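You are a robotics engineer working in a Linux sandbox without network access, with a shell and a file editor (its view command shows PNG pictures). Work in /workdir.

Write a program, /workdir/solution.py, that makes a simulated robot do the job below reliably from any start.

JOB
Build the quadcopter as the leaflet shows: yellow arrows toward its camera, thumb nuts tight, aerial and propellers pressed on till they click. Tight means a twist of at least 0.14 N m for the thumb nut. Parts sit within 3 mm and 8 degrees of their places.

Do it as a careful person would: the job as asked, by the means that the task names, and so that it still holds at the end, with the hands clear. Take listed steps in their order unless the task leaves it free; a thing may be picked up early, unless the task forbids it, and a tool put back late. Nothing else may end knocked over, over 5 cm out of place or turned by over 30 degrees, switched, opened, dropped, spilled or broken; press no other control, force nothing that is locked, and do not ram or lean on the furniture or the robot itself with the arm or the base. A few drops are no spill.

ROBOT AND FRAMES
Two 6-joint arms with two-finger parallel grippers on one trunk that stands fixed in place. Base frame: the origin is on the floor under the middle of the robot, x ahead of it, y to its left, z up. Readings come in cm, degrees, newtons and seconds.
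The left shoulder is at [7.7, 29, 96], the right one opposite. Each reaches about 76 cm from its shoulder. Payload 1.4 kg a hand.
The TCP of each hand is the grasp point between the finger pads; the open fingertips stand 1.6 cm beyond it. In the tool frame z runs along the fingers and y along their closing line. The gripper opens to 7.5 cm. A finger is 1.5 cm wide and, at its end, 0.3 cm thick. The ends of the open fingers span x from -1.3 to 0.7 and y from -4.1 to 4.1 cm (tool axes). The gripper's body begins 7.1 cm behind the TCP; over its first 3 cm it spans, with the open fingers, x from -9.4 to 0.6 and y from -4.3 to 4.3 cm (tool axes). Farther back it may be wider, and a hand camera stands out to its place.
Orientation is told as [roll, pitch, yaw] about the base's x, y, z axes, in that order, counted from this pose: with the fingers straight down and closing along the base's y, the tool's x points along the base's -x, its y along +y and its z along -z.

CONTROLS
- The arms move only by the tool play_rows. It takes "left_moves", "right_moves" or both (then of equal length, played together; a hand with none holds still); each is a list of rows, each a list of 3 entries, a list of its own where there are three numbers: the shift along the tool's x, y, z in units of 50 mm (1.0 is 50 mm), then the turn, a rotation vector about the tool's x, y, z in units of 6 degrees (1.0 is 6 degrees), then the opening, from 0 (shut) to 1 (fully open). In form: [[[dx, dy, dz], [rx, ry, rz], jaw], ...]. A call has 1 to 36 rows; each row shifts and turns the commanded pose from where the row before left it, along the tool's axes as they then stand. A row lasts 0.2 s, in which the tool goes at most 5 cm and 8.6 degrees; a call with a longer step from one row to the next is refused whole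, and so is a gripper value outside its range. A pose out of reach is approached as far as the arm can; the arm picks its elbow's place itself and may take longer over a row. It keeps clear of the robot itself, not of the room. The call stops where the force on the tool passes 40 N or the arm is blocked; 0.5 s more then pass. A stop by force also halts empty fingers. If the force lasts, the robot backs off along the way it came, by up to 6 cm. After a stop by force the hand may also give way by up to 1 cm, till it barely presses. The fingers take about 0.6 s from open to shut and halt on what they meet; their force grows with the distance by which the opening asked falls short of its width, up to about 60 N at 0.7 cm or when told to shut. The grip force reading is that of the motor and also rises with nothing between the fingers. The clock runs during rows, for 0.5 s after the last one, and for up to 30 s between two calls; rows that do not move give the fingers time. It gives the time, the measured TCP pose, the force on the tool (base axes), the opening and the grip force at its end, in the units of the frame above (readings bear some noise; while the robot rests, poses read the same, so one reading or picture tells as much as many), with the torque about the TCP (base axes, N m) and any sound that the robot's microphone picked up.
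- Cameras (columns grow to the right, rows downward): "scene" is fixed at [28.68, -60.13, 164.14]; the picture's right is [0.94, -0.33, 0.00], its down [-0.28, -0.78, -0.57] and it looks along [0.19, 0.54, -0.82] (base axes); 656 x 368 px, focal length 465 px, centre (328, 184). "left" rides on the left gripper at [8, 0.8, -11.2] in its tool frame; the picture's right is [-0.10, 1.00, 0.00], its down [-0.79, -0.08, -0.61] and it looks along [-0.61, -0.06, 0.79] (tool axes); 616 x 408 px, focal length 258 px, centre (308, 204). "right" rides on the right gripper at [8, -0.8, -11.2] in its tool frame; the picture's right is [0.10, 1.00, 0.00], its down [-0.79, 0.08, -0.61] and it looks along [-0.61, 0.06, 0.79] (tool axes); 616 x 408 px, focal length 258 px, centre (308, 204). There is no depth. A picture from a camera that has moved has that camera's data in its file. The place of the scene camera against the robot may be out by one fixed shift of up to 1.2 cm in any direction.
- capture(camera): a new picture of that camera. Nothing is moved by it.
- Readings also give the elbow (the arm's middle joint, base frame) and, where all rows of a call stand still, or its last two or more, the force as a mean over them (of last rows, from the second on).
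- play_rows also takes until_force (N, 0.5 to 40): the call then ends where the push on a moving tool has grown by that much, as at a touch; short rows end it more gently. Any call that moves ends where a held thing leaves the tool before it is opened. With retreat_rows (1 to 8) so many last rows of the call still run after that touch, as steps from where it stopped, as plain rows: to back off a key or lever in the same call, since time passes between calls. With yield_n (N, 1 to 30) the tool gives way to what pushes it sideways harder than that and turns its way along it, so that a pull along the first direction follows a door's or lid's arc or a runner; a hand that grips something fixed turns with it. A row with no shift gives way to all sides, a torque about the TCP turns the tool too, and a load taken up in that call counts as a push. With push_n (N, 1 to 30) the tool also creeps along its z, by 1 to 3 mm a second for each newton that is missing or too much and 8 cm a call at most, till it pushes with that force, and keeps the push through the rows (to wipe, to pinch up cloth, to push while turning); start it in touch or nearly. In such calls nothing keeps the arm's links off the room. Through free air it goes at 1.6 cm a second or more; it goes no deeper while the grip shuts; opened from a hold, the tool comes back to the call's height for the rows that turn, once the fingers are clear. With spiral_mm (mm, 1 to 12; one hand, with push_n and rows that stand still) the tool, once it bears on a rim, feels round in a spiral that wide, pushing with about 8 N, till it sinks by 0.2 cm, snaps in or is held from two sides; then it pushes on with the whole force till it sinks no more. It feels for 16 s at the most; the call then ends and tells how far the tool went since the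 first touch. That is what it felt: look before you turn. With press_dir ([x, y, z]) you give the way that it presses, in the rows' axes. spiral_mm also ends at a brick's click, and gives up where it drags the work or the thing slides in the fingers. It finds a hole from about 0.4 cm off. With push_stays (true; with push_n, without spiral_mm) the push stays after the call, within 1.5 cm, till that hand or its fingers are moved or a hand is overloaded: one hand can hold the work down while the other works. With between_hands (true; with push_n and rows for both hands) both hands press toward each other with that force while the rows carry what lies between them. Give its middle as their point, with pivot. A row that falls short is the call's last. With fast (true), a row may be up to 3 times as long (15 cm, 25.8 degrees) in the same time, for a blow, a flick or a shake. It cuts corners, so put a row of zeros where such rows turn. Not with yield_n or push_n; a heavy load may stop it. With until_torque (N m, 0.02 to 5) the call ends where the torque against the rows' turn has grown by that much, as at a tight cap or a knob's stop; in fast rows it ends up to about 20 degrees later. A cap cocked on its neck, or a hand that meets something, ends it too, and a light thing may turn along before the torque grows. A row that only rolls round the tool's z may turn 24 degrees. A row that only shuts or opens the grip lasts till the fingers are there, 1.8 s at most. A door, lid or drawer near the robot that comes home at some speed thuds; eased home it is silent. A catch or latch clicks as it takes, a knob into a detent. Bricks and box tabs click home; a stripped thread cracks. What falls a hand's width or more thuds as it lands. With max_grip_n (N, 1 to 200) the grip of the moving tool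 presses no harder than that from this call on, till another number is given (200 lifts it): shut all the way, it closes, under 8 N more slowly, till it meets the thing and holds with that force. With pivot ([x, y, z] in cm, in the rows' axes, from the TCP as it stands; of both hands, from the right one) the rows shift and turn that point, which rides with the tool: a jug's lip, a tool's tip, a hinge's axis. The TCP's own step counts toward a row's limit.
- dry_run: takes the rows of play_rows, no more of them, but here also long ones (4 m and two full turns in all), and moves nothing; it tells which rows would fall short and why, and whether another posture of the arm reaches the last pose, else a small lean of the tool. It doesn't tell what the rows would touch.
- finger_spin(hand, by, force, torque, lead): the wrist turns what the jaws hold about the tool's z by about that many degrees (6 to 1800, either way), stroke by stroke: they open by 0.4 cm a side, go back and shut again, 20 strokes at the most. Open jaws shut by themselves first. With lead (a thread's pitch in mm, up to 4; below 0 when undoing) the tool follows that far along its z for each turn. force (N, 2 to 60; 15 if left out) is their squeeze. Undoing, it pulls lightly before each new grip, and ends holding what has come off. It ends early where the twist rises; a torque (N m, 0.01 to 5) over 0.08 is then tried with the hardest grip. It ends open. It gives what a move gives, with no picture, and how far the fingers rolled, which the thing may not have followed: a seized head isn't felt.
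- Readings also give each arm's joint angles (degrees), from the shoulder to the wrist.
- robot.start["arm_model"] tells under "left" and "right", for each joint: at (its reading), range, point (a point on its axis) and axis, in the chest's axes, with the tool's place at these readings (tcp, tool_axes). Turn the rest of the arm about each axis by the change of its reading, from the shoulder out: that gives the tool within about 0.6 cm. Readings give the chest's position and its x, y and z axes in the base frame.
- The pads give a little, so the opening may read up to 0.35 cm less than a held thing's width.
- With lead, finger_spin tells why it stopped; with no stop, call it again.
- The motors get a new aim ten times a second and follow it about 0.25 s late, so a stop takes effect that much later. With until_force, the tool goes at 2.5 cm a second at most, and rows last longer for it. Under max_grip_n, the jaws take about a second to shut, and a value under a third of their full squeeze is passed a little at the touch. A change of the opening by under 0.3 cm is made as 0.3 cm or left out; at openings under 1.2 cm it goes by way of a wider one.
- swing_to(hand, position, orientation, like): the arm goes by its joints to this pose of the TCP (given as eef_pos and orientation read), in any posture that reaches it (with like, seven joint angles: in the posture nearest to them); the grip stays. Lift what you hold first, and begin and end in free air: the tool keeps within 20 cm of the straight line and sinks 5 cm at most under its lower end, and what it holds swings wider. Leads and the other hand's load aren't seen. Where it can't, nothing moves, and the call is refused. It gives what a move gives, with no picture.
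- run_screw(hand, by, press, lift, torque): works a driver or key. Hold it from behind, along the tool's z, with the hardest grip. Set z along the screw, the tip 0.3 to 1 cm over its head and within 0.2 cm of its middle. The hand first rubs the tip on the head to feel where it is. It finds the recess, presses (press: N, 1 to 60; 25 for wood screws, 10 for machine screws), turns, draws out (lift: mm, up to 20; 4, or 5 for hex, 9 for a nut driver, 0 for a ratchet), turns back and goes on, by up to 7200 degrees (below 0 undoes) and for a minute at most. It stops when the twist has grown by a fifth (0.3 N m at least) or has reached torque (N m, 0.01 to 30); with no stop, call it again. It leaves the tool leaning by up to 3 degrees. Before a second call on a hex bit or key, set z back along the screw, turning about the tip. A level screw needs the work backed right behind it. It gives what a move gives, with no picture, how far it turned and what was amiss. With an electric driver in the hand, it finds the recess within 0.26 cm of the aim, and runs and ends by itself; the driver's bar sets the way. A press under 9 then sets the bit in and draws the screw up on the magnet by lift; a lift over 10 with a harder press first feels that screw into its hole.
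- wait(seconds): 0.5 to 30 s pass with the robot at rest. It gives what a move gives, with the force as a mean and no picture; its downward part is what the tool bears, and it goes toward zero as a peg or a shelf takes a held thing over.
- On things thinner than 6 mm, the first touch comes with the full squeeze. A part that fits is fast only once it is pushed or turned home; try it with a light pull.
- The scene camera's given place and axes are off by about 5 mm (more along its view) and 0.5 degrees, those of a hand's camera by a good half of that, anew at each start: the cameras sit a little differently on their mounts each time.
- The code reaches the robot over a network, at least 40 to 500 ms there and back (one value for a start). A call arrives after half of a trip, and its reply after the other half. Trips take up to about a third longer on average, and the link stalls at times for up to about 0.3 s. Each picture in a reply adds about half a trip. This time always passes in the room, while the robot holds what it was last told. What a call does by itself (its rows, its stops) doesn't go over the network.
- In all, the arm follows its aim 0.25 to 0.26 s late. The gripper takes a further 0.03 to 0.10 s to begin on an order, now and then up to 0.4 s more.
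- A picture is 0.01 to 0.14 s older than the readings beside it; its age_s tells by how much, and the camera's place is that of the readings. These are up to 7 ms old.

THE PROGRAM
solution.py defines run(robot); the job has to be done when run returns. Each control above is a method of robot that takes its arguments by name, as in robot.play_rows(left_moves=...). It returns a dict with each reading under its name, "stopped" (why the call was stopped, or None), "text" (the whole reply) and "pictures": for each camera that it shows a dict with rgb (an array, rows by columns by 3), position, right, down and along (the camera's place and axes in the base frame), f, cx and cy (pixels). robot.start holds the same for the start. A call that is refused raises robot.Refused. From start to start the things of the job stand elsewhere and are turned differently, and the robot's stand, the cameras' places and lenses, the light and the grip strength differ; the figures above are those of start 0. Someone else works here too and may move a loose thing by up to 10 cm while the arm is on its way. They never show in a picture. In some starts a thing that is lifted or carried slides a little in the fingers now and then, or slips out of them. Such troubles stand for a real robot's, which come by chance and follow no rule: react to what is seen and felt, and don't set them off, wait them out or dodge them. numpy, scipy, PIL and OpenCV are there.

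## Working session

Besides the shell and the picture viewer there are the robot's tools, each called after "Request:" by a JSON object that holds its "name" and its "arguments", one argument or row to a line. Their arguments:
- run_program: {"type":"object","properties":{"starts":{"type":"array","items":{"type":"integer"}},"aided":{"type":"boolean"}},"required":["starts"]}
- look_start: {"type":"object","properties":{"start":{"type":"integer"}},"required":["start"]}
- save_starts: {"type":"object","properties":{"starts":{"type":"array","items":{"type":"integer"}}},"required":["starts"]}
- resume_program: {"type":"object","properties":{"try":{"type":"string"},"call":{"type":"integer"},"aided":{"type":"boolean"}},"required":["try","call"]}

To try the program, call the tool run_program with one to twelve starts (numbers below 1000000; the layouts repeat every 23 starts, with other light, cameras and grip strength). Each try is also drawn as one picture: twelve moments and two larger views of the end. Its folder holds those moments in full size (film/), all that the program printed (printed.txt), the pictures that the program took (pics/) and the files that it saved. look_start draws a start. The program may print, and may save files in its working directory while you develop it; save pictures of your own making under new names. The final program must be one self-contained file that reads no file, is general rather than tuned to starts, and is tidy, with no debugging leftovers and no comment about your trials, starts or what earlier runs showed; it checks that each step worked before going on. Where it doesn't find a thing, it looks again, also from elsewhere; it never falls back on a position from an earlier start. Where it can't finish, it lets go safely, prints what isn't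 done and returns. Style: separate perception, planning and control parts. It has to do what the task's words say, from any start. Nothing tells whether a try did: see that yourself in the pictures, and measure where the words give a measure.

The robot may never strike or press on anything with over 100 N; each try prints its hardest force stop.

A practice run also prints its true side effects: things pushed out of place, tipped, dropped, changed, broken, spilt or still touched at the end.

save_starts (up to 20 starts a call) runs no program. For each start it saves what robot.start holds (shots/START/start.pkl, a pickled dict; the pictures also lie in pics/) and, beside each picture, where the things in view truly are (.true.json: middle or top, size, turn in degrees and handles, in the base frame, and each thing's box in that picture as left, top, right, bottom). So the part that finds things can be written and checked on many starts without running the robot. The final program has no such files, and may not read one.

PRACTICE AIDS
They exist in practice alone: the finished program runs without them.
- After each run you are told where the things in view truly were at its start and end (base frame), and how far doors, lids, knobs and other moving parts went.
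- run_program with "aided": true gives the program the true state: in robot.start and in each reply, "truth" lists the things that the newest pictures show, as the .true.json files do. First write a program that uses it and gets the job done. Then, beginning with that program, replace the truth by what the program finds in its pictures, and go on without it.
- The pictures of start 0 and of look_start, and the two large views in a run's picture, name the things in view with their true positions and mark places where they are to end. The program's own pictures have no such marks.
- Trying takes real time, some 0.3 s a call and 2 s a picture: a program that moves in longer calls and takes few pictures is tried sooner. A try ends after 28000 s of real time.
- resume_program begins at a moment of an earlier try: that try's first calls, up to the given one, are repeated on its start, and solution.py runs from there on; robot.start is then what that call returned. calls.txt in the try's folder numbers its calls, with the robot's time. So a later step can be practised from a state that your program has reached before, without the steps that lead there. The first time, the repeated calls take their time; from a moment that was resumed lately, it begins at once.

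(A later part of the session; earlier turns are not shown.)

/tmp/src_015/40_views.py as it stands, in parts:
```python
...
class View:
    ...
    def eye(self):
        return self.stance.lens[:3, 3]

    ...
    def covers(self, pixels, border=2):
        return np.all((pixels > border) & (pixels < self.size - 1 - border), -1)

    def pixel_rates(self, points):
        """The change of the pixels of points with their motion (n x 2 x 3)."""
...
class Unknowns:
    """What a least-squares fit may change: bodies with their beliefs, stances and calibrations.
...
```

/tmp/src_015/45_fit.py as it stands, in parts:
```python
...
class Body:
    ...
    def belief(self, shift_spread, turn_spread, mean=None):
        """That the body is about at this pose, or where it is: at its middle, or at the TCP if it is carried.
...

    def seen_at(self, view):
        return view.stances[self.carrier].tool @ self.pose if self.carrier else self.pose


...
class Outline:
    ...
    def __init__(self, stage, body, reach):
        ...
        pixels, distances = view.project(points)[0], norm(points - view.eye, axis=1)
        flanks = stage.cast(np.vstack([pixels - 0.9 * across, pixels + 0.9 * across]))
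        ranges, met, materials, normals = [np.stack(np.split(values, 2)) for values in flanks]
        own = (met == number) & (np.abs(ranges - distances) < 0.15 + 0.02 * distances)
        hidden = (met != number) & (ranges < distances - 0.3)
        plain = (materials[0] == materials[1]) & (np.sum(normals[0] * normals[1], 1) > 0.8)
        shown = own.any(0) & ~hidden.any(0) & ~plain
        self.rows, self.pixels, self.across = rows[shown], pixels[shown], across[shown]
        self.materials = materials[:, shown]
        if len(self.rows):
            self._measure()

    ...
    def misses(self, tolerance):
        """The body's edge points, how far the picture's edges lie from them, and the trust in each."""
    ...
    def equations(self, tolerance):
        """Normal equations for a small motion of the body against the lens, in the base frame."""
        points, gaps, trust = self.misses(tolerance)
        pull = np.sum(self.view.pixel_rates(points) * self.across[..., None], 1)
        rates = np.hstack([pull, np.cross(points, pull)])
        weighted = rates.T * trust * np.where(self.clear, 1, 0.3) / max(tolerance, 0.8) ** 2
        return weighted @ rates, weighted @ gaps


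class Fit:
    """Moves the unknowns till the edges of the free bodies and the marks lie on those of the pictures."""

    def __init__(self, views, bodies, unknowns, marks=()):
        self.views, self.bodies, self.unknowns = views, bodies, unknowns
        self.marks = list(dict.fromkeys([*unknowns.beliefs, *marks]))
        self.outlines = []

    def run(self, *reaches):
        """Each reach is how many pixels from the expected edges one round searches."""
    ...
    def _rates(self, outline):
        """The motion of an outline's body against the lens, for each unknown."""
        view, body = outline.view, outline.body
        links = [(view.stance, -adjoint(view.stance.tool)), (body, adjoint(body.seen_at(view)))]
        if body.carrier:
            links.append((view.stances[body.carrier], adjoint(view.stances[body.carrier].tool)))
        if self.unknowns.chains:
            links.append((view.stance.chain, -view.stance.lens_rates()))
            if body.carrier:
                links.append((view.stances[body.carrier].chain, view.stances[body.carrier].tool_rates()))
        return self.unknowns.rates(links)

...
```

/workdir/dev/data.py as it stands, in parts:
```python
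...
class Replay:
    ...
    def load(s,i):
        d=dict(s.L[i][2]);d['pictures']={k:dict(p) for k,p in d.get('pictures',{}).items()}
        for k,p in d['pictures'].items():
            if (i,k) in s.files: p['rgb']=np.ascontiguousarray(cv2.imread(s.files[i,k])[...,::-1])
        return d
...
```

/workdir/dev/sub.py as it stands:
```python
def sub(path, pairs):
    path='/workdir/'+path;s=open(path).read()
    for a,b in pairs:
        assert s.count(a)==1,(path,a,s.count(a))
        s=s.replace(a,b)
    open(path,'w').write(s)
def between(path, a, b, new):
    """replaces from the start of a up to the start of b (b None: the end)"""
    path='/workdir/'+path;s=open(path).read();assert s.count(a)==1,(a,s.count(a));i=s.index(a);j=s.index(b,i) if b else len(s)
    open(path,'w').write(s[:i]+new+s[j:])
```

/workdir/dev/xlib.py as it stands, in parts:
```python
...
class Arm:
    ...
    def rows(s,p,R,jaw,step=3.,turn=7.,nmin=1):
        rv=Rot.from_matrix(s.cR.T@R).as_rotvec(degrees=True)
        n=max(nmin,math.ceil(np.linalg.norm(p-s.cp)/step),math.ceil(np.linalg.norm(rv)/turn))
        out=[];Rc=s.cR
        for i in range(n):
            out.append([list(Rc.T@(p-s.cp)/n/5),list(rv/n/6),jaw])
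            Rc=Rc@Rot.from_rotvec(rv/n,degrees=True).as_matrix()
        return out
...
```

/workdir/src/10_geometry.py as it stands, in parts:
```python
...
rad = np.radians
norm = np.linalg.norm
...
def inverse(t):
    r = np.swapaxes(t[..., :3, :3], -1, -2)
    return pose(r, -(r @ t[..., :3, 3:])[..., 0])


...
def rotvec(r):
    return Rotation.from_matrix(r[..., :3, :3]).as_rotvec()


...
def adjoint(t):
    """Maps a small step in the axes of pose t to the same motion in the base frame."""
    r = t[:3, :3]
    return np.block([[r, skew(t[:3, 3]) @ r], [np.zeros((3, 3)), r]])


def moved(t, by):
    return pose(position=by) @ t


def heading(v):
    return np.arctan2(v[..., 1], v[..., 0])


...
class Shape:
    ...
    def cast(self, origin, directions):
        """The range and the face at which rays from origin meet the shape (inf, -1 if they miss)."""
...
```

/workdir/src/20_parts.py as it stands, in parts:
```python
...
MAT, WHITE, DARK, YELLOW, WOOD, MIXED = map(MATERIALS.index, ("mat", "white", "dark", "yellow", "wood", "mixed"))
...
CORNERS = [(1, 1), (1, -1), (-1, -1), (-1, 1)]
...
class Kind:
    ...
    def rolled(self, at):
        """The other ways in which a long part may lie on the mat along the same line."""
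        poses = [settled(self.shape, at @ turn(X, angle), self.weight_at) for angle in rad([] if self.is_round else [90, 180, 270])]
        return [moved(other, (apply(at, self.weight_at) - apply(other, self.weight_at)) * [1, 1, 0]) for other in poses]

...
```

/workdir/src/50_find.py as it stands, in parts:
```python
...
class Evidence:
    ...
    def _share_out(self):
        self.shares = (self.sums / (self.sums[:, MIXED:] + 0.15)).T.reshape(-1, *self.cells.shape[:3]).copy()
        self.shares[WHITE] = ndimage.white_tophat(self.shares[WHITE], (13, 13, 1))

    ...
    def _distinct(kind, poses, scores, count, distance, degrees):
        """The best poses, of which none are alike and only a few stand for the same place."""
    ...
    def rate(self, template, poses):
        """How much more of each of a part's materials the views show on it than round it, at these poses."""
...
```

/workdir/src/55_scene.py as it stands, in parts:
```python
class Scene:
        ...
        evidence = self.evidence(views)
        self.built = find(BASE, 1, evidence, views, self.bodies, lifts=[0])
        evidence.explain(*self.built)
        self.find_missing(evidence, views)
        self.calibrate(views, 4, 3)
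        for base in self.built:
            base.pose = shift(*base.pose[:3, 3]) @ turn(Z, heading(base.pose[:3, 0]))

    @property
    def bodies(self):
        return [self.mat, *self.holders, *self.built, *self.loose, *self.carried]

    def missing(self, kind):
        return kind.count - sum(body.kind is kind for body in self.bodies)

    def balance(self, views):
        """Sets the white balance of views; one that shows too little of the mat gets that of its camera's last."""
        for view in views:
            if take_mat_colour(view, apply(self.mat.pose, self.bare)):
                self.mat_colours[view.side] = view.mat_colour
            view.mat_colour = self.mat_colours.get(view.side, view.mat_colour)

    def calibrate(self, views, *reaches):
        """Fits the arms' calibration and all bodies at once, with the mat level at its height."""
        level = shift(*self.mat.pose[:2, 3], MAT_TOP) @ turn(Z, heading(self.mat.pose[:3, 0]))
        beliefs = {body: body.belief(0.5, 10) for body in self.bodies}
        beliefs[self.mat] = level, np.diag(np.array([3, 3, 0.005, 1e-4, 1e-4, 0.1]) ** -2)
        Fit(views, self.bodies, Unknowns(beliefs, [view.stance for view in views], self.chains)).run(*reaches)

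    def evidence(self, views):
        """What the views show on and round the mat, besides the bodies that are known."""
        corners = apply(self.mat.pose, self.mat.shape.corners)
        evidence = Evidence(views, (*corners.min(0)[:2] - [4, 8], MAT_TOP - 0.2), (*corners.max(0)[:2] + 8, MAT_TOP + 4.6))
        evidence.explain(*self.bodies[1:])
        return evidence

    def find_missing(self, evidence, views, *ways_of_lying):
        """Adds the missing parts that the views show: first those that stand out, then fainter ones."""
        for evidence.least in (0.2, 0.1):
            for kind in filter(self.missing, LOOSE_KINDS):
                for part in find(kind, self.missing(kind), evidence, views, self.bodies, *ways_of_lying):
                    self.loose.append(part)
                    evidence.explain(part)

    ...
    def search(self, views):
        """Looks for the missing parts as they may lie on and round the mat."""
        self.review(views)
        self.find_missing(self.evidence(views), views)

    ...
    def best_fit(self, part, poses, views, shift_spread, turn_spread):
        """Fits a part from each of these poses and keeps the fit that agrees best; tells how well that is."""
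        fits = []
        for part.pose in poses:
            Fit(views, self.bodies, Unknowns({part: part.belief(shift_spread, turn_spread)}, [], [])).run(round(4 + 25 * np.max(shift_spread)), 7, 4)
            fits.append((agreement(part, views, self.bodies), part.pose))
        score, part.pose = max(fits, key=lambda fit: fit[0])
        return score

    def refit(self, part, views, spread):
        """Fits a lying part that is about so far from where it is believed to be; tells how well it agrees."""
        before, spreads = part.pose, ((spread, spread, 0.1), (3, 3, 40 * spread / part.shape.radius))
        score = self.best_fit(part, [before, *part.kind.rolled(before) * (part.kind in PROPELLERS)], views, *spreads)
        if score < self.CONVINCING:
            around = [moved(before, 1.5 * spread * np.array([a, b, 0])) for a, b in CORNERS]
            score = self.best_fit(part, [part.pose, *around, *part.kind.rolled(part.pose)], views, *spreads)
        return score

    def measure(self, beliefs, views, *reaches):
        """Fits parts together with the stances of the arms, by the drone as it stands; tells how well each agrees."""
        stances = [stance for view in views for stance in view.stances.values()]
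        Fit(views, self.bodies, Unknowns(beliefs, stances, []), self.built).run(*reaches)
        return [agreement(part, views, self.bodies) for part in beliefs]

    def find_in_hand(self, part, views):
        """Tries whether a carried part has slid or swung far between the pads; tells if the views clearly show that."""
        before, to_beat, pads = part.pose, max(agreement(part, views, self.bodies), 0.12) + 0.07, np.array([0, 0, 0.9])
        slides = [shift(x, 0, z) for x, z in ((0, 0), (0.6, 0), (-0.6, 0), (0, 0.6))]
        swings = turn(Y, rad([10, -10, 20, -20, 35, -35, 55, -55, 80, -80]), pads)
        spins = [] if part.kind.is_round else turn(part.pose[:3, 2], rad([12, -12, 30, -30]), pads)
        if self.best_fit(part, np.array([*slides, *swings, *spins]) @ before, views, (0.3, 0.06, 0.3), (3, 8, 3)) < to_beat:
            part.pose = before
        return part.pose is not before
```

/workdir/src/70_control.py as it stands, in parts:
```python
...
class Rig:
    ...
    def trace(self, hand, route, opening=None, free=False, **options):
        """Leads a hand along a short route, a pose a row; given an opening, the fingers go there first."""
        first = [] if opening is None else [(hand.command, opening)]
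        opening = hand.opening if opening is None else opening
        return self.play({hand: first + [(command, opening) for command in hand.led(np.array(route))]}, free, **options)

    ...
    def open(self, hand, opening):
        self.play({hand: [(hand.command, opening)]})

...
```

View /tmp/m.png

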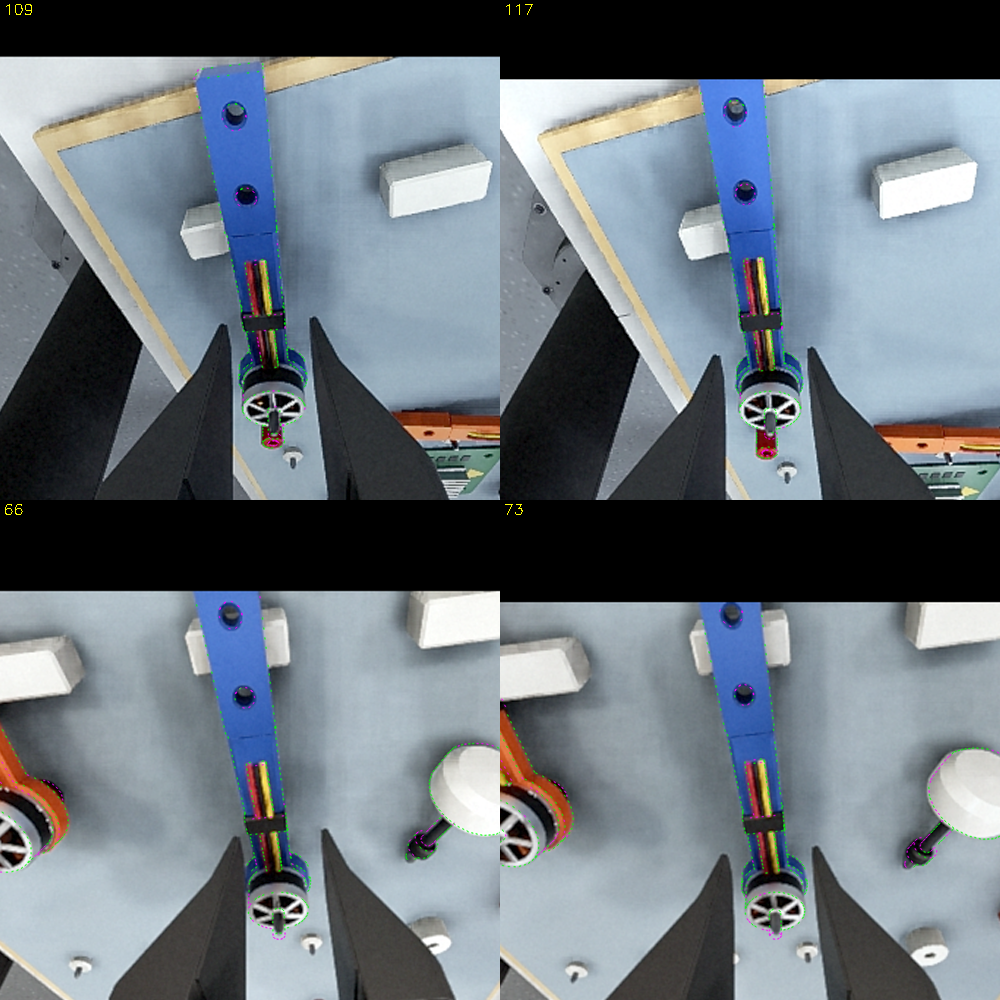

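```bash
cd /workdir; sed -n '/^class Shape/,$p' src/10_geometry.py; sed -n '/^class Evidence/,/^def shown_skin/p' src/50_find.py; sed -n '/^def clash/,/^def /p' src/50_find.py; grep -n "^def " src/50_find.py src/10_geometry.py | cut -d: -f3 | tr '\n' ' '
```

```text
class Shape:
    """A rigid union of convex solids, with points along its edges and on its faces."""

    def __init__(self, solids, spacing=0.22):
        self.solids, self.spacing = solids, spacing
        planes, materials, self.starts, edges, skin = [], [], [], [], []
        for solid in solids:
            first = len(planes)
            self.starts.append(first)
            hull = ConvexHull(solid.corners)
            same = np.abs(hull.equations[:, None] - hull.equations).max(-1) < 1e-4
            kept, face = np.unique(same.argmax(1), return_inverse=True)
            planes += list(hull.equations[kept])
            materials += [MATERIALS.index(solid.top if solid.top and plane[2] > 0.95 else solid.material)
                          for plane in hull.equations[kept]]
            edges += self._edge_points(hull, face + first)
            skin += self._face_points(hull, face + first)
        planes, edges, skin = np.array(planes), np.vstack(edges), np.vstack(skin)
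        self.normals, self.levels, self.materials = planes[:, :3], -planes[:, 3], np.array(materials)
        self.corners = np.vstack([solid.corners for solid in solids])
        self.low, self.high = self.corners.min(0), self.corners.max(0)
        self.middle = (self.low + self.high) / 2
        self.radius = norm(self.corners - self.middle, axis=1).max()
        edges = edges[self.depth(edges[:, :3]) < 0.02]
        self.edge_points, self.edge_tangents = edges[:, :3], edges[:, 3:6]
        self.edge_faces, self.edge_lengths = edges[:, 6:8].astype(int), edges[:, 8]
        a, b = self.edge_faces.T
        self.edge_creases = (np.sum(self.normals[a] * self.normals[b], 1) < 0.65) | (self.materials[a] != self.materials[b])
        faces = skin[:, 3].astype(int)
        bare = self.depth(skin[:, :3] + 0.02 * self.normals[faces]) < 0
        self.skin_points, self.skin_faces = skin[bare, :3], faces[bare]
        cloud = np.vstack([self.corners, self.edge_points, self.skin_points])
        self.cloud = cloud[np.unique(np.round(cloud / 0.3), axis=0, return_index=True)[1]]

    def _edge_points(self, hull, face):
        out = []
        for i, (corners, neighbours) in enumerate(zip(hull.simplices, hull.neighbors)):
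            for k, j in enumerate(neighbours):
                if face[i] < face[j]:
                    a, b = hull.points[np.delete(corners, k)]
                    length = norm(b - a)
                    n = max(1, round(length / self.spacing))
                    along = a + (np.arange(n)[:, None] + 0.5) / n * (b - a)
                    out.append(np.c_[along, np.tile([*(b - a) / length, face[i], face[j], length / n], (n, 1))])
        return out

    def _face_points(self, hull, face):
        a, b, c = np.swapaxes(hull.points[hull.simplices], 0, 1)
        area = np.cumsum(norm(np.cross(b - a, c - a), axis=1) / 2)
        k = np.arange(max(4, int(area[-1] / (1.3 * self.spacing) ** 2))) + 0.5
        i = np.searchsorted(area, k / len(k) * area[-1])
        s, t = np.sqrt(k * 0.7548777 % 1)[:, None], (k * 0.5698403 % 1)[:, None]
        return [np.c_[a[i] * (1 - s) + s * (b[i] * (1 - t) + c[i] * t), face[i]]]

    def depth(self, points):
        """How far points lie inside the shape; outside, at most their distance, negated."""
        outside = np.maximum.reduceat(points @ self.normals.T - self.levels, self.starts, axis=-1)
        return -outside.min(-1)

    def cast(self, origin, directions):
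        """The range and the face at which rays from origin meet the shape (inf, -1 if they miss)."""
        ranges, faces = np.full(len(directions), np.inf), np.full(len(directions), -1)
        origins = np.broadcast_to(origin, directions.shape)
        ends = (np.stack([self.low, self.high])[:, None] - origins) / (directions + 1e-12)
        near = np.flatnonzero(ends.min(0).max(1) <= ends.max(0).min(1))
        if len(near):
            rate = directions[near].astype(np.float32) @ self.normals.T.astype(np.float32) + 1e-12
            room = self.levels - (origin if np.ndim(origin) == 1 else origin[near]) @ self.normals.T
            reach = room.astype(np.float32) / rate
            entries = np.where(rate < 0, reach, -np.inf)
            enter = np.maximum.reduceat(entries, self.starts, axis=1)
            leave = np.minimum.reduceat(np.where(rate > 0, reach, np.inf), self.starts, axis=1)
            first = np.where((enter <= leave) & (enter > 0), enter, np.inf).min(1)
            ranges[near] = first
            faces[near] = np.where(np.isfinite(first), (entries == first[:, None]).argmax(1), -1)
        return ranges, faces
class Evidence:
    """For cells of space: in what share of the views each material shows where the cell is.

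    The layer of the mixed material holds how much the views count. Wide white fields are left out.
    A place is suggested for a part where the least share of the views shows its materials.
    """
    CELL = 0.4

    def __init__(self, views, low, high):
        self.low, self.least = np.array(low, float), 0.2
        self.cells = grid(*(np.arange(a, b + 0.01, self.CELL) for a, b in zip(low, high)))
        points = self.cells.reshape(-1, 3)
        self.sums, self.sources = np.zeros((len(points), len(MATERIALS)), np.float32), []
        for view in views:
            layers = cv2.GaussianBlur(shares(view.rgb / view.mat_colour, slice(None)), (5, 5), 0.9)
            layers[..., MIXED] = 1
            layers = (layers * 255 * clear_of_hands(view)[..., None]).astype(np.uint8).reshape(-1, len(MATERIALS))
            pixels, depths = view.project(points)
            rows = np.flatnonzero(view.covers(pixels, 0) & (depths > 3)).astype(np.int32)
            pixels = np.round(pixels[rows]).astype(np.int32) @ np.array([1, view.size[0]], np.int32)
            weights = ((25 / np.maximum(norm(points[rows] - view.eye, axis=1), 15)) ** 2 / 255).astype(np.float32)[:, None]
            self.sums[rows] += layers[pixels] * weights
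            self.sources.append((view, layers, rows, pixels, weights))
        self._share_out()

    def _share_out(self):
        self.shares = (self.sums / (self.sums[:, MIXED:] + 0.15)).T.reshape(-1, *self.cells.shape[:3]).copy()
        self.shares[WHITE] = ndimage.white_tophat(self.shares[WHITE], (13, 13, 1))

    def at(self, points, materials):
        places = (points - self.low) / self.CELL
        layers = np.broadcast_to(materials, places.shape[:-1])
        return ndimage.map_coordinates(self.shares, [layers, *np.moveaxis(places, -1, 0)], order=1, mode="nearest")

    def explain(self, *bodies):
        """Takes out of the evidence the pixels that known bodies cover."""
        for view, layers, rows, pixels, weights in self.sources:
            covered = silhouette(view, bodies, 1).ravel()
            hit = np.flatnonzero(covered[pixels])
            self.sums[rows[hit]] -= layers[pixels[hit]] * weights[hit]
            layers[covered] = 0
        self._share_out()

    def suggest(self, kind, count, mat, lifts, tilts):
        """The likeliest poses of a kind of part that lies at one of these heights and tilts, best first."""
        template = template_of(kind)
        rests = [laid(kind.shape, tilt @ rest) for rest in kind.rests for tilt in tilts]
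        proposals = sorted((item for rest in rests for item in self._proposals(template, rest, mat, lifts)), key=lambda item: -item[0])
        poses = np.array([at for _, at in proposals[:6000]])
        if not len(poses):
            return []
        poses = first = self._distinct(kind, poses, self.rate(template, poses), count, 0.7, 20)
        random, middle = np.random.default_rng(0), shift(*kind.shape.middle)
        for size in np.geomspace(0.4, 0.08, 12):
            steps = random.normal(size=(24, 6)) * size * np.r_[[1] * 3, [1 / max(kind.shape.radius, 4)] * 3]
            steps[0] = 0
            trials = poses[:, None] @ middle @ pose(Rotation.from_rotvec(steps[:, 3:]).as_matrix(), steps[:, :3]) @ inverse(middle)
            scores = self.rate(template, trials.reshape(-1, 4, 4)).reshape(len(poses), -1)
            scores -= 2 / kind.shape.radius * angle_between(trials[..., 2, :3], first[:, None, 2, :3]) ** 2
            poses = trials[np.arange(len(poses)), scores.argmax(1)]
        return self._distinct(kind, poses, scores.max(1), count, 0.4, 10)

    @staticmethod
    def _distinct(kind, poses, scores, count, distance, degrees):
        """The best poses, of which none are alike and only a few stand for the same place."""
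        kept = []
        for at in poses[np.argsort(-scores)]:
            crowd = [other for other in kept if abs(at[2, 2] - other[2, 2]) < 0.5 and kind.alike(at, other, 0.7 * kind.shape.radius, 181)]
            if len(crowd) < 1 + kind.shape.radius and not any(kind.alike(at, other, distance, degrees) for other in crowd):
                kept.append(at)
            if len(kept) == count:
                break
        return np.array(kept)

    def _proposals(self, template, rest, mat, lifts):
        """For each bearing of a part that lies so, the places where the cells have its materials."""
        kind, size = template.kind, np.array(self.shares.shape[1:])
        points, materials, weights, anchor, mark = template.upper_side(rest)
        seeds = self.cells[:, :, 0][self.shares[mark].max(-1) > 1.25 * self.least] * [1, 1, 0]
        seeds = seeds[beyond_mat(mat, seeds) < (1 if mark == WHITE else 5)]
        upright = kind.is_round and abs(rest[2, 2]) > 0.99
        bearings = np.linspace(0, 2 * np.pi, 1 if upright else round(12 + 4 * kind.shape.radius), endpoint=False)
        strides = np.array([size[1] * size[2], size[2], 1])
        for lift in lifts if len(seeds) else []:
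            places = seeds[self.at(seeds + (anchor[2] + lift) * Z, mark) > self.least]
            starts = np.round((places - self.low * [1, 1, 0]) / self.CELL).astype(int) @ strides
            for at in shift(z=lift) @ turn(Z, bearings) @ shift(*-anchor[:2]) if len(places) else []:
                steps = np.round((apply(at, points) - self.low * Z) / self.CELL).astype(int)
                steps[:, 2] = np.clip(steps[:, 2], 0, size[2] - 1)
                scores = self.shares.take(starts[:, None] + (steps @ strides + materials * size.prod()), mode="clip") @ weights
                for _ in range(12 if upright else 6):
                    if scores.max() > self.least:
                        yield scores.max(), moved(at @ rest, places[scores.argmax()])
                        scores[norm(places - places[scores.argmax()], axis=1) < 2] = 0

    def rate(self, template, poses):
        """How much more of each of a part's materials the views show on it than round it, at these poses."""
        middles, points = apply(poses, template.kind.shape.middle), apply(poses, template.points).astype(np.float32)
        shown, counted = np.zeros((2, len(poses), 2, len(template.weights)), np.float32)
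        for view, layers, *_ in self.sources:
            (pixels, depths), distances = view.project(middles), norm(middles - view.eye, axis=1)
            rows = np.flatnonzero(view.covers(pixels, -10) & (depths > 3) & (distances < 48))
            towards = ((view.eye - middles[rows])[:, None] @ poses[rows, :3, :3])[:, 0]
            roles = template.roles[np.argmax(towards @ template.DIRECTIONS.T, 1)]
            pixels = view.project(points[rows])[0] + 0.5
            weights = roles * (view.covers(pixels, 0) * (25 / distances[rows, None]) ** 2 / 255)[:, None].astype(np.float32)
            cells = (pixels.astype(np.int32) @ np.array([1, view.size[0]], np.int32)) * len(MATERIALS)
            shown[rows] += (weights * layers.take(cells + template.materials, mode="clip")[:, None]) @ template.groups
            counted[rows] += (weights * layers.take(cells + MIXED, mode="clip")[:, None]) @ template.groups
        on, off = np.moveaxis(shown / (counted + 4), 1, 0)
        sunk = np.maximum(TABLE_TOP - apply(poses, template.kind.shape.corners[::3])[..., 2].min(1), 0)
        return (on - off) @ template.weights - 0.2 * sunk


class Template:
    """Points on and round the faces of each of a part's materials.

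    The roles tell, for each direction of view, which of them show that material and which don't.
    """
    DIRECTIONS = unit(np.random.default_rng(0).normal(size=(240, 3)))

    def __init__(self, kind):
        shape, random = kind.shape, np.random.default_rng(0)
        self.kind, self.skin = kind, shape.materials[shape.skin_faces]
        self.skin[np.bincount(self.skin)[self.skin] < 10] = MIXED
        own, areas = np.unique(self.skin[self.skin != MIXED], return_counts=True)
        self.weights = areas ** 0.3 / np.sum(areas ** 0.3)
        self.materials = np.repeat(own, (40 + 160 * self.weights).astype(int))
        self.points = np.array([random.choice(shape.skin_points[self.skin == material]) for material in self.materials])
        self.points[::2] += 0.7 * unit(random.normal(size=self.points[::2].shape))
        self.groups = (self.materials[:, None] == own).astype(np.float32)
        rays = np.repeat(-self.DIRECTIONS, len(self.points), 0)
        faces = shape.cast(np.tile(self.points, (len(self.DIRECTIONS), 1)) - 30 * rays, rays)[1]
        met = np.where(faces < 0, MAT, shape.materials[faces]).reshape(len(self.DIRECTIONS), -1)
        self.roles = np.stack([met == self.materials, (met != self.materials) & (met != MIXED)], 1)

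    def upper_side(self, rest):
        """Points in the faces that show as the part lies so, with their materials and weights, and the
        middle and the material of the most telling ones."""
        shape = self.kind.shape
        normals = shape.normals[shape.skin_faces]
        rows = np.flatnonzero((normals @ rest[2, :3] > -0.3) & (self.skin != MIXED))
        groups = {material: rows[self.skin[rows] == material] for material in np.unique(self.skin[rows])}
        rows = np.concatenate([group[::1 + len(group) // 40] for group in groups.values()])
        points, materials = apply(rest, shape.skin_points[rows] - 0.1 * normals[rows]), self.skin[rows]
        weights = np.bincount(materials)[materials] ** -1.0
        mark = YELLOW if YELLOW in groups else self.kind.colour
        telling = points[materials == mark]
        return points, materials, weights / weights.sum(), telling[norm(telling - telling.mean(0), axis=1).argmin()], mark


template_of = functools.cache(Template)


def shown_skin(stage, body, count=150):
def clash(a, b):
    """Whether two bodies claim the same space. A part may rest on a holder, or be put over its pin."""
    if norm(a.middle - b.middle) > a.shape.radius + b.shape.radius:
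        return False
    depths = [one.shape.depth(apply(inverse(one.pose) @ other.pose, other.shape.cloud)) for one, other in ((b, a), (a, b))]
    return max(np.mean(d > -0.1) for d in (depths if b.kind else depths[:1])) > 0.2


def supported(body, bodies):
def silhouette(view, bodies, margin=2) def clear_of_hands(view) def take_mat_colour(view, bare) def grid(xs, ys, zs) def beyond_mat(mat, points) def shown_skin(stage, body, count=150) def views_of(body, views, bodies, count, least=0.0) def agreement(body, views, bodies) def clash(a, b) def supported(body, bodies) def find(kind, wanted, evidence, views, bodies, lifts=(-0.5, 0, 0.4, 0.8), tilts=(np.eye(4),)) def find_mat(views) def unit(v) def wrap(angle) def skew(v) def pose(rotation=np.eye(3), position=(0, 0, 0)) def shift(x=0.0, y=0.0, z=0.0) def turn(axis, angle, about=(0, 0, 0)) def inverse(t) def apply(t, points) def rotvec(r) def nudge(step) def offset(a, b) def adjoint(t) def moved(t, by) def heading(v) def angle_between(a, b) def tipped(at, down, share=1.0) def blend(a, b, count) def box(xs, ys, zs, material, top=None) def lathe(profile, material, top=None, at=(0, 0), sides=20) def rod(radius, zs, material, top=None, at=(0, 0), sides=20) def prism(outline, zs, material) 
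```

```bash
cd /workdir; sed -i 's/V,ch=survey_views(r)\[:2\]/r,ch,V=survey_views("\/workdir\/runs\/018_start24")/' /tmp/mem.py; time python3 /tmp/mem.py; sed -n '/^def match_features/,$p' src/40_views.py
```

```text
loaded (88, 95)

views 24 (139, 139)
match_features (139, 139) (161, 204)
calibrate_on_features (139, 139) (152, 204)
__init__ (152, 204) (239, 267)
find_mat (152, 204) (198, 267)
__init__ (198, 267) (410, 409)
__init__ (393, 409) (394, 676)
suggest (393, 409) (394, 676)
(387, 676) 19
(387, 676)
def match_features(views):
    """Follows small features from picture to picture: rows of (view, feature, column, row)."""
    finder, found = cv2.SIFT_create(1200, contrastThreshold=0.02), []
    for view in views:
        keys, marks = finder.detectAndCompute(cv2.cvtColor(view.rgb, cv2.COLOR_RGB2GRAY), view.clear_of_hand())
        found.append((np.array([key.pt for key in keys]) - 0.25, np.sqrt(marks / marks.sum(1, keepdims=True))))
    leader = {}

    def root(key):
        while leader.setdefault(key, key) != key:
            key = leader[key]
        return key

    for i, j in itertools.combinations(range(len(views)), 2):
        likeness = found[i][1] @ found[j][1].T
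        best = likeness.argmax(1)
        second, first = np.sqrt(np.maximum(2 - 2 * np.partition(likeness, -2, axis=1)[:, -2:], 0)).T
        a = np.flatnonzero((first < 0.75 * second) & (likeness.argmax(0)[best] == np.arange(len(best))))
        rays_a, rays_b = views[i].rays(found[i][0][a]), views[j].rays(found[j][0][best[a]])
        across = np.cross(unit(views[j].eye - views[i].eye), rays_a)
        a = a[np.abs(np.sum(across * rays_b, 1)) < 0.15]
        if len(a) < 12:
            continue
        flat = [(found[k][0][rows] - views[k].centre) / views[k].focal for k, rows in ((i, a), (j, best[a]))]
        essential, agree = cv2.findEssentialMat(*flat, np.eye(3), cv2.USAC_ACCURATE, 0.999, 1 / views[i].focal)
        if essential is not None and agree.sum() >= 12:
            for k in a[agree.ravel() > 0]:
                leader[root((i, k))] = root((j, best[k]))
    tracks = {}
    for key in list(leader):
        tracks.setdefault(root(key), []).append(key)
    tracks = [t for t in tracks.values() if len({i for i, _ in t}) == len(t)]
    return np.array([(i, n, *found[i][0][k]) for n, track in enumerate(tracks) for i, k in track])


def calibrate_on_features(views, chains):
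    """Finds the arms' calibration that lets the rays to each matched feature meet."""
    rows = match_features(views)
    which, track, pixels = rows[:, 0].astype(int), rows[:, 1].astype(int), rows[:, 2:]
    groups = [np.flatnonzero(which == i) for i in range(len(views))]
    per_track = functools.partial(np.add.reduceat, indices=np.flatnonzero(np.diff(track, prepend=-1)))
    rays, eyes = np.zeros((2, len(rows), 3))
    for view, group in zip(views, groups):
        rays[group], eyes[group] = view.rays(pixels[group]), view.eye
    across = 1.003 * np.eye(3) - rays[:, :, None] * rays[:, None]
    points = np.linalg.solve(per_track(across), per_track(across @ (eyes + 50 * rays)[..., None]))[..., 0]
    unknowns = Unknowns({}, [view.stance for view in views], list(chains.values()))
    for tolerance in np.maximum(25 * 0.8 ** np.arange(22), 0.8):
        by_point, by_unknown = np.zeros((len(rows), 2, 3)), np.zeros((len(rows), 2, unknowns.size + 1))
        for view, group in zip(views, groups):
            at, stance = points[track[group]], view.stance
            seen, depths = view.project(at)
            misses = pixels[group] - seen
            weights = ((depths > 5) / np.hypot(tolerance, norm(misses, axis=1)))[:, None, None]
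            by_point[group] = rates = view.pixel_rates(at) * weights
            motions = unknowns.rates([(stance, adjoint(stance.tool)), (stance.chain, stance.lens_rates())])
            by_unknown[group] = np.concatenate([np.concatenate([-rates, rates @ skew(at)], 2) @ motions, misses[..., None] * weights], 2)
        own, shared = (per_track(np.swapaxes(by_point, 1, 2) @ other) for other in (by_point, by_unknown))
        solved = np.linalg.solve(own * (1 + 1e-4 * np.eye(3)) + 1e-4 * np.eye(3), shared)
        flat, shared_flat, solved_flat = (a.reshape(-1, unknowns.size + 1) for a in (by_unknown, shared, solved))
        system = flat.T @ flat - shared_flat.T @ solved_flat
        points += solved[..., -1] - solved[..., :-1] @ unknowns.solve(system[:-1, :-1], system[:-1, -1])
real	0m33.537s
user	0m32.753s
sys	0m1.052s
```

```bash
cd /workdir; cat > /tmp/blk.py <<'E'
import pickle,glob,re,numpy as np,collections
np.set_printoptions(linewidth=200,suppress=True,precision=0)
J=[];seen=collections.Counter()
for f in sorted(glob.glob('runs/018_start*/log.pkl')):
    L=pickle.load(open(f,'rb'));n=f.split('start')[1][:2];last=-99
    for c,(name,kw,d) in enumerate(L):
        if name!='play_rows': continue
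        t=d.get('text','')
        for s in('left','right'):
            if s+'_joint angles' in d: J.append(np.delete(d[s+'_joint angles'],2))
        m=[l for l in t.splitlines() if 'out of reach' in l or 'blocked' in l or 'clear of' in l]
        if m:
            s='left' if 'left' in m[0][:40] else 'right'
            key=re.sub(r'[-\d.]+','N',m[0])[:230];seen[key]+=1
            if c-last>40: print(n,c,s[0],np.delete(d[s+'_joint angles'],2),np.array(d[s+'_eef_pos']),list(seen).index(key),re.findall(r'[\d.]+ (?:cm|deg)',m[0])[:2])
            last=c
for k,(a,b) in enumerate(seen.items()): print(k,b,a)
J=np.array(J);print(np.percentile(J,[0,0.5,99.5,100],axis=0))
print(L[0][2]['arm_model']['left']['range'])
E
python3 /tmp/blk.py
```

```text
23 1143 l [ 34.  50.  57.  37. 100. -42.] [57.  2. 91.] 0 ['0.7 cm', '4.0 deg']
24 1175 l [ 25.  71.  24.  70.  51. -79.] [55. -1. 86.] 1 ['0.0 cm', '6.0 deg']
25 608 l [ 29.  69.  38.  34.  59. -36.] [58. -7. 84.] 2 ['0.0 cm', '3.0 deg']
26 1155 l [ 25.  69.  42.  49.  30. -71.] [52. -5. 83.] 1 ['0.0 cm', '3.0 deg']
0 1 left hand out of reach, approached as far as the arm can: row N (row N: the arm would meet the other arm; short by N cm and N degrees)
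1 8 left hand out of reach, approached as far as the arm can: row N (row N: the arm can't take that pose from this posture; short by N cm and N degrees)
2 2 left hand out of reach, approached as far as the arm can: row N (row N: the arm is stretched; short by N cm and N degrees)
[[ -56.   -6.   15.  -72.   26. -118.]
 [ -38.    4.   29.  -31.   31. -114.]
 [  51.   75.  148.   78.  133.  109.]
 [  56.   85.  169.   88.  154.  117.]]
[[-148.0, 173.0], [-88.0, 118.0], [0.0, 0.0], [2.0, 175.0], [-88.0, 88.0], [2.0, 178.0], [-118.0, 118.0]]
```

```bash
cd /workdir; cp -r src /tmp/src018; cat > /tmp/e1.py <<'E'
exec(open('/workdir/dev/sub.py').read())
sub('src/45_fit.py',[
('''    def seen_at(self, view):
        return view.stances[self.carrier].tool @ self.pose if self.carrier else self.pose
''','''    @property
    def members(self):
        return [self]

    def seen_at(self, view):
        return view.stances[self.carrier].tool @ self.pose if self.carrier else self.pose


class Group(Body):
    """Bodies that move as one. Its pose is that of the first."""

    def __init__(self, bodies):
        self.bodies, self.shape, self.carrier = list(bodies), bodies[0].shape, None

    @property
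    def members(self):
        return self.bodies

    @property
    def pose(self):
        return self.bodies[0].pose

    @pose.setter
    def pose(self, at):
        step = at @ inverse(self.pose)
        for body in self.bodies:
            body.pose = step @ body.pose
'''),
('''        self.materials = materials[:, shown]
''','''        self.materials, self.outward = materials[:, shown], (own[0] * 1 - own[1])[shown]
'''),
('''        """Normal equations for a small motion of the body against the lens, in the base frame."""
        points, gaps, trust = self.misses(tolerance)
        pull = np.sum(self.view.pixel_rates(points) * self.across[..., None], 1)
        rates = np.hstack([pull, np.cross(points, pull)])
        weighted = rates.T * trust * np.where(self.clear, 1, 0.3) / max(tolerance, 0.8) ** 2
        return weighted @ rates, weighted @ gaps
''','''        """Normal equations for a small motion of the body against the lens, in the base frame."""
        points, gaps, trust = self.misses(tolerance)
        pull = np.sum(self.view.pixel_rates(points) * self.across[..., None], 1)
        rates = np.hstack([pull, np.cross(points, pull), self._flaws()])
        weighted = rates.T * trust * np.where(self.clear, 1, 0.3) / max(tolerance, 0.8) ** 2
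        square, right = weighted @ rates, weighted @ gaps
        excused = square[:6, 6:] @ np.linalg.inv(square[6:, 6:] + np.eye(len(square) - 6))
        return square[:6, :6] - excused @ square[6:, :6], right[:6] - excused @ right[6:]

    def _flaws(self):
        """Errors in pixels that many points share: blur swells the outline, and edges that face one way are out together."""
        signs = np.where(self.outward, self.outward, 1)[:, None]
        sectors = np.round(heading(self.across * signs) / rad(45)) % 8 + 8 * (self.outward == 0)
        return np.c_[0.4 * self.outward, 0.3 * signs * (sectors[:, None] == np.arange(16))]
'''),
('''        self.marks = list(dict.fromkeys([*unknowns.beliefs, *marks]))
''','''        self.leaders = {body: leader for leader in unknowns.beliefs for body in leader.members}
        self.marks = list(dict.fromkeys([*self.leaders, *marks]))
'''),
('''        links = [(view.stance, -adjoint(view.stance.tool)), (body, adjoint(body.seen_at(view)))]
''','''        leader = self.leaders.get(body, body)
        links = [(view.stance, -adjoint(view.stance.tool)), (leader, adjoint(leader.seen_at(view)))]
'''),
])
sub('src/50_find.py',[
('''            rows = np.flatnonzero(view.covers(pixels, 0) & (depths > 3)).astype(np.int32)
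            pixels = np.round(pixels[rows]).astype(np.int32) @ np.array([1, view.size[0]], np.int32)
            weights = ((25 / np.maximum(norm(points[rows] - view.eye, axis=1), 15)) ** 2 / 255).astype(np.float32)[:, None]
            self.sums[rows] += layers[pixels] * weights
            self.sources.append((view, layers, rows, pixels, weights))
        self._share_out()
''','''            rows = np.flatnonzero(view.covers(pixels, 0) & (depths > 3)).astype(np.int32)
            pixels = np.round(pixels[rows]).astype(np.int32) @ np.array([1, view.size[0]], np.int32)
            self.sums[rows] += layers[pixels] * self._weights(view, rows)
            self.sources.append((view, layers, rows, pixels))
        self._share_out()

    def _weights(self, view, rows):
        distances = norm(self.cells.reshape(-1, 3)[rows] - view.eye.astype(np.float32), axis=1, keepdims=True)
        return (25 / np.maximum(distances, 15)) ** 2 / 255
'''),
('''np.arange(a, b + 0.01, self.CELL) for a, b in zip(low, high)))
''','''np.arange(a, b + 0.01, self.CELL) for a, b in zip(low, high))).astype(np.float32)
'''),
('''        for view, layers, rows, pixels, weights in self.sources:''','''        for view, layers, rows, pixels in self.sources:'''),
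('''layers[pixels[hit]] * weights[hit]''','''layers[pixels[hit]] * self._weights(view, rows[hit])'''),
('''        rays = np.repeat(-self.DIRECTIONS, len(self.points), 0)
        faces = shape.cast(np.tile(self.points, (len(self.DIRECTIONS), 1)) - 30 * rays, rays)[1]
        met = np.where(faces < 0, MAT, shape.materials[faces]).reshape(len(self.DIRECTIONS), -1)
''','''        faces = np.array([shape.cast(self.points + 30 * way, np.tile(-way, (len(self.points), 1)))[1] for way in self.DIRECTIONS])
        met = np.where(faces < 0, MAT, shape.materials[faces])
'''),
('''        poses = first = self._distinct(kind, poses, self.rate(template, poses), count, 0.7, 20)
''','''        scores = np.concatenate([self.rate(template, some) for some in np.array_split(poses, 1 + len(poses) // 1000)])
        poses = first = self._distinct(kind, poses, scores, count, 0.7, 20)
'''),
])
sub('src/55_scene.py',[
('''.run(round(4 + 25 * np.max(shift_spread)), 7, 4)''','''.run(round(6 + 25 * np.max(shift_spread)), 7, 4)'''),
])
between('src/55_scene.py','    def refit(self','    def measure(self','''    def refit(self, part, views, spread):
        """Fits a lying part, which is taken to have rolled or gone far only if that agrees clearly better; tells how well it agrees."""
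        before, spin = part.pose, 40 * spread / part.shape.radius
        score = self.best_fit(part, [before], views, (0.55 * spread, 0.55 * spread, 0.15), (3, 3, spin))
        others = part.kind.rolled(before) if score < self.CONVINCING or part.kind in PROPELLERS else []
        if score < self.CONVINCING:
            others += [moved(before, 1.5 * spread * np.array([a, b, 0])) for a, b in [(0, 0), *CORNERS]]
        if others:
            near, rival = part.pose, self.best_fit(part, others, views, (spread, spread, 0.1), (3, 3, spin))
            if rival > 1.25 * score + 0.03:
                return rival
            part.pose = near
        return score

    def relocate(self, views):
        """Follows the mat with all that lies on it, and the drone, if the views show that they have been pushed."""
        for bodies, marks in (([self.mat, *self.holders, *self.loose], 1 + len(self.holders)), (self.built, 5)):
            whole, marked = Group(bodies), Group(bodies[:marks])
            before = whole.pose
            Fit(views, self.bodies, Unknowns({marked: marked.belief((1.5, 1.5, 0.2), (2, 2, 5))}, [], [])).run(22, 14, 8, 4)
            found, marked.pose = marked.pose, before
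            if norm((found - before)[:3, 3]) > 0.4 or norm(rotvec(inverse(before) @ found)) > rad(2):
                whole.pose = found

''')
E
python3 /tmp/e1.py; grep -n "def heading" -A3 src/10_geometry.py; python3 /tmp/mem.py
```

```text
97:def heading(v):
98-    return np.arctan2(v[..., 1], v[..., 0])
99-
100-
loaded (88, 95)

views 24 (139, 139)
match_features (139, 139) (161, 204)
calibrate_on_features (139, 139) (152, 204)
__init__ (153, 204) (234, 264)
find_mat (152, 204) (198, 264)
__init__ (198, 264) (323, 365)
(314, 365) 19
(332, 365)
```

```bash
cd /workdir; cat > /tmp/nf.py <<'E'
import re,glob,numpy as np
vec=lambda s:np.array(re.search(r'part \[(.*?)\]',s).group(1).split(),float)
for f in sorted(glob.glob('runs/018_start*/trace.txt')):
    L=[l for l in open(f) if ' press ' in l or ' fast ' in l or 'MOVE' in l];out=[];bad=0
    for i,l in enumerate(L):
        if 'MOVE' in l: mv=l
        if ' fast ' in l and 'nut' in mv:
            a,b,c=vec(L[i-4]),vec(L[i-3]),vec(L[i-2])
            bad+='False' in l
            if bad<3: out.append('%s sit %.1f tw(%.0f,%.0f,%.0f) rise %.1f'%(l.split()[-1][0],a[2],b[0],b[1],b[2],12+c[2]))
    if out: print(f[14:16],' | '.join(out))
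E
python3 /tmp/nf.py
```

```text
24 F sit -2.6 tw(-0,0,1) rise 10.1 | T sit -2.8 tw(-0,-1,0) rise 3.2 | T sit -2.9 tw(-1,-0,1) rise 1.6 | T sit -3.5 tw(-1,0,1) rise 1.4 | T sit -4.1 tw(-1,1,2) rise 1.3
25 T sit -1.1 tw(-1,-1,-1) rise 1.9 | T sit -3.2 tw(1,0,1) rise 2.9 | T sit -3.2 tw(0,0,2) rise 1.5 | T sit -1.8 tw(-0,-3,1) rise 0.5
26 T sit -2.7 tw(0,-0,1) rise 2.7 | T sit -1.2 tw(2,0,1) rise 1.2 | T sit -2.7 tw(0,0,1) rise 0.5 | T sit -2.3 tw(-1,0,0) rise 0.6
28 F sit -2.1 tw(-15,6,-24) rise 28.3 | F sit -1.6 tw(-8,3,-2) rise 9.4
29 F sit -1.7 tw(1,2,7) rise 17.3 | T sit -2.8 tw(-1,0,1) rise 4.0 | F sit -1.7 tw(0,-0,3) rise 12.0 | T sit -3.1 tw(-1,-0,1) rise 2.7
31 T sit -2.6 tw(-0,-0,1) rise 1.9 | T sit -2.7 tw(-0,-1,0) rise 1.8 | T sit -2.6 tw(0,-0,1) rise 1.0 | F sit -3.7 tw(-12,-10,-16) rise 13.7 | T sit -3.1 tw(-5,-5,-7) rise 5.1 | T sit 2.2 tw(-11,-3,2) rise 1.3 | F sit -7.5 tw(1,-0,-0) rise 13.3
32 T sit -3.1 tw(2,0,1) rise 2.1 | T sit -3.5 tw(1,1,2) rise 1.2 | T sit -3.0 tw(-2,-0,1) rise 2.8
34 T sit -3.2 tw(-0,-1,1) rise 1.6 | T sit -2.5 tw(-1,0,1) rise 1.3 | T sit -2.9 tw(-0,-2,0) rise 1.4 | F sit -17.5 tw(-2,-2,-7) rise 11.7 | F sit -16.0 tw(-0,-3,-6) rise 12.1
```

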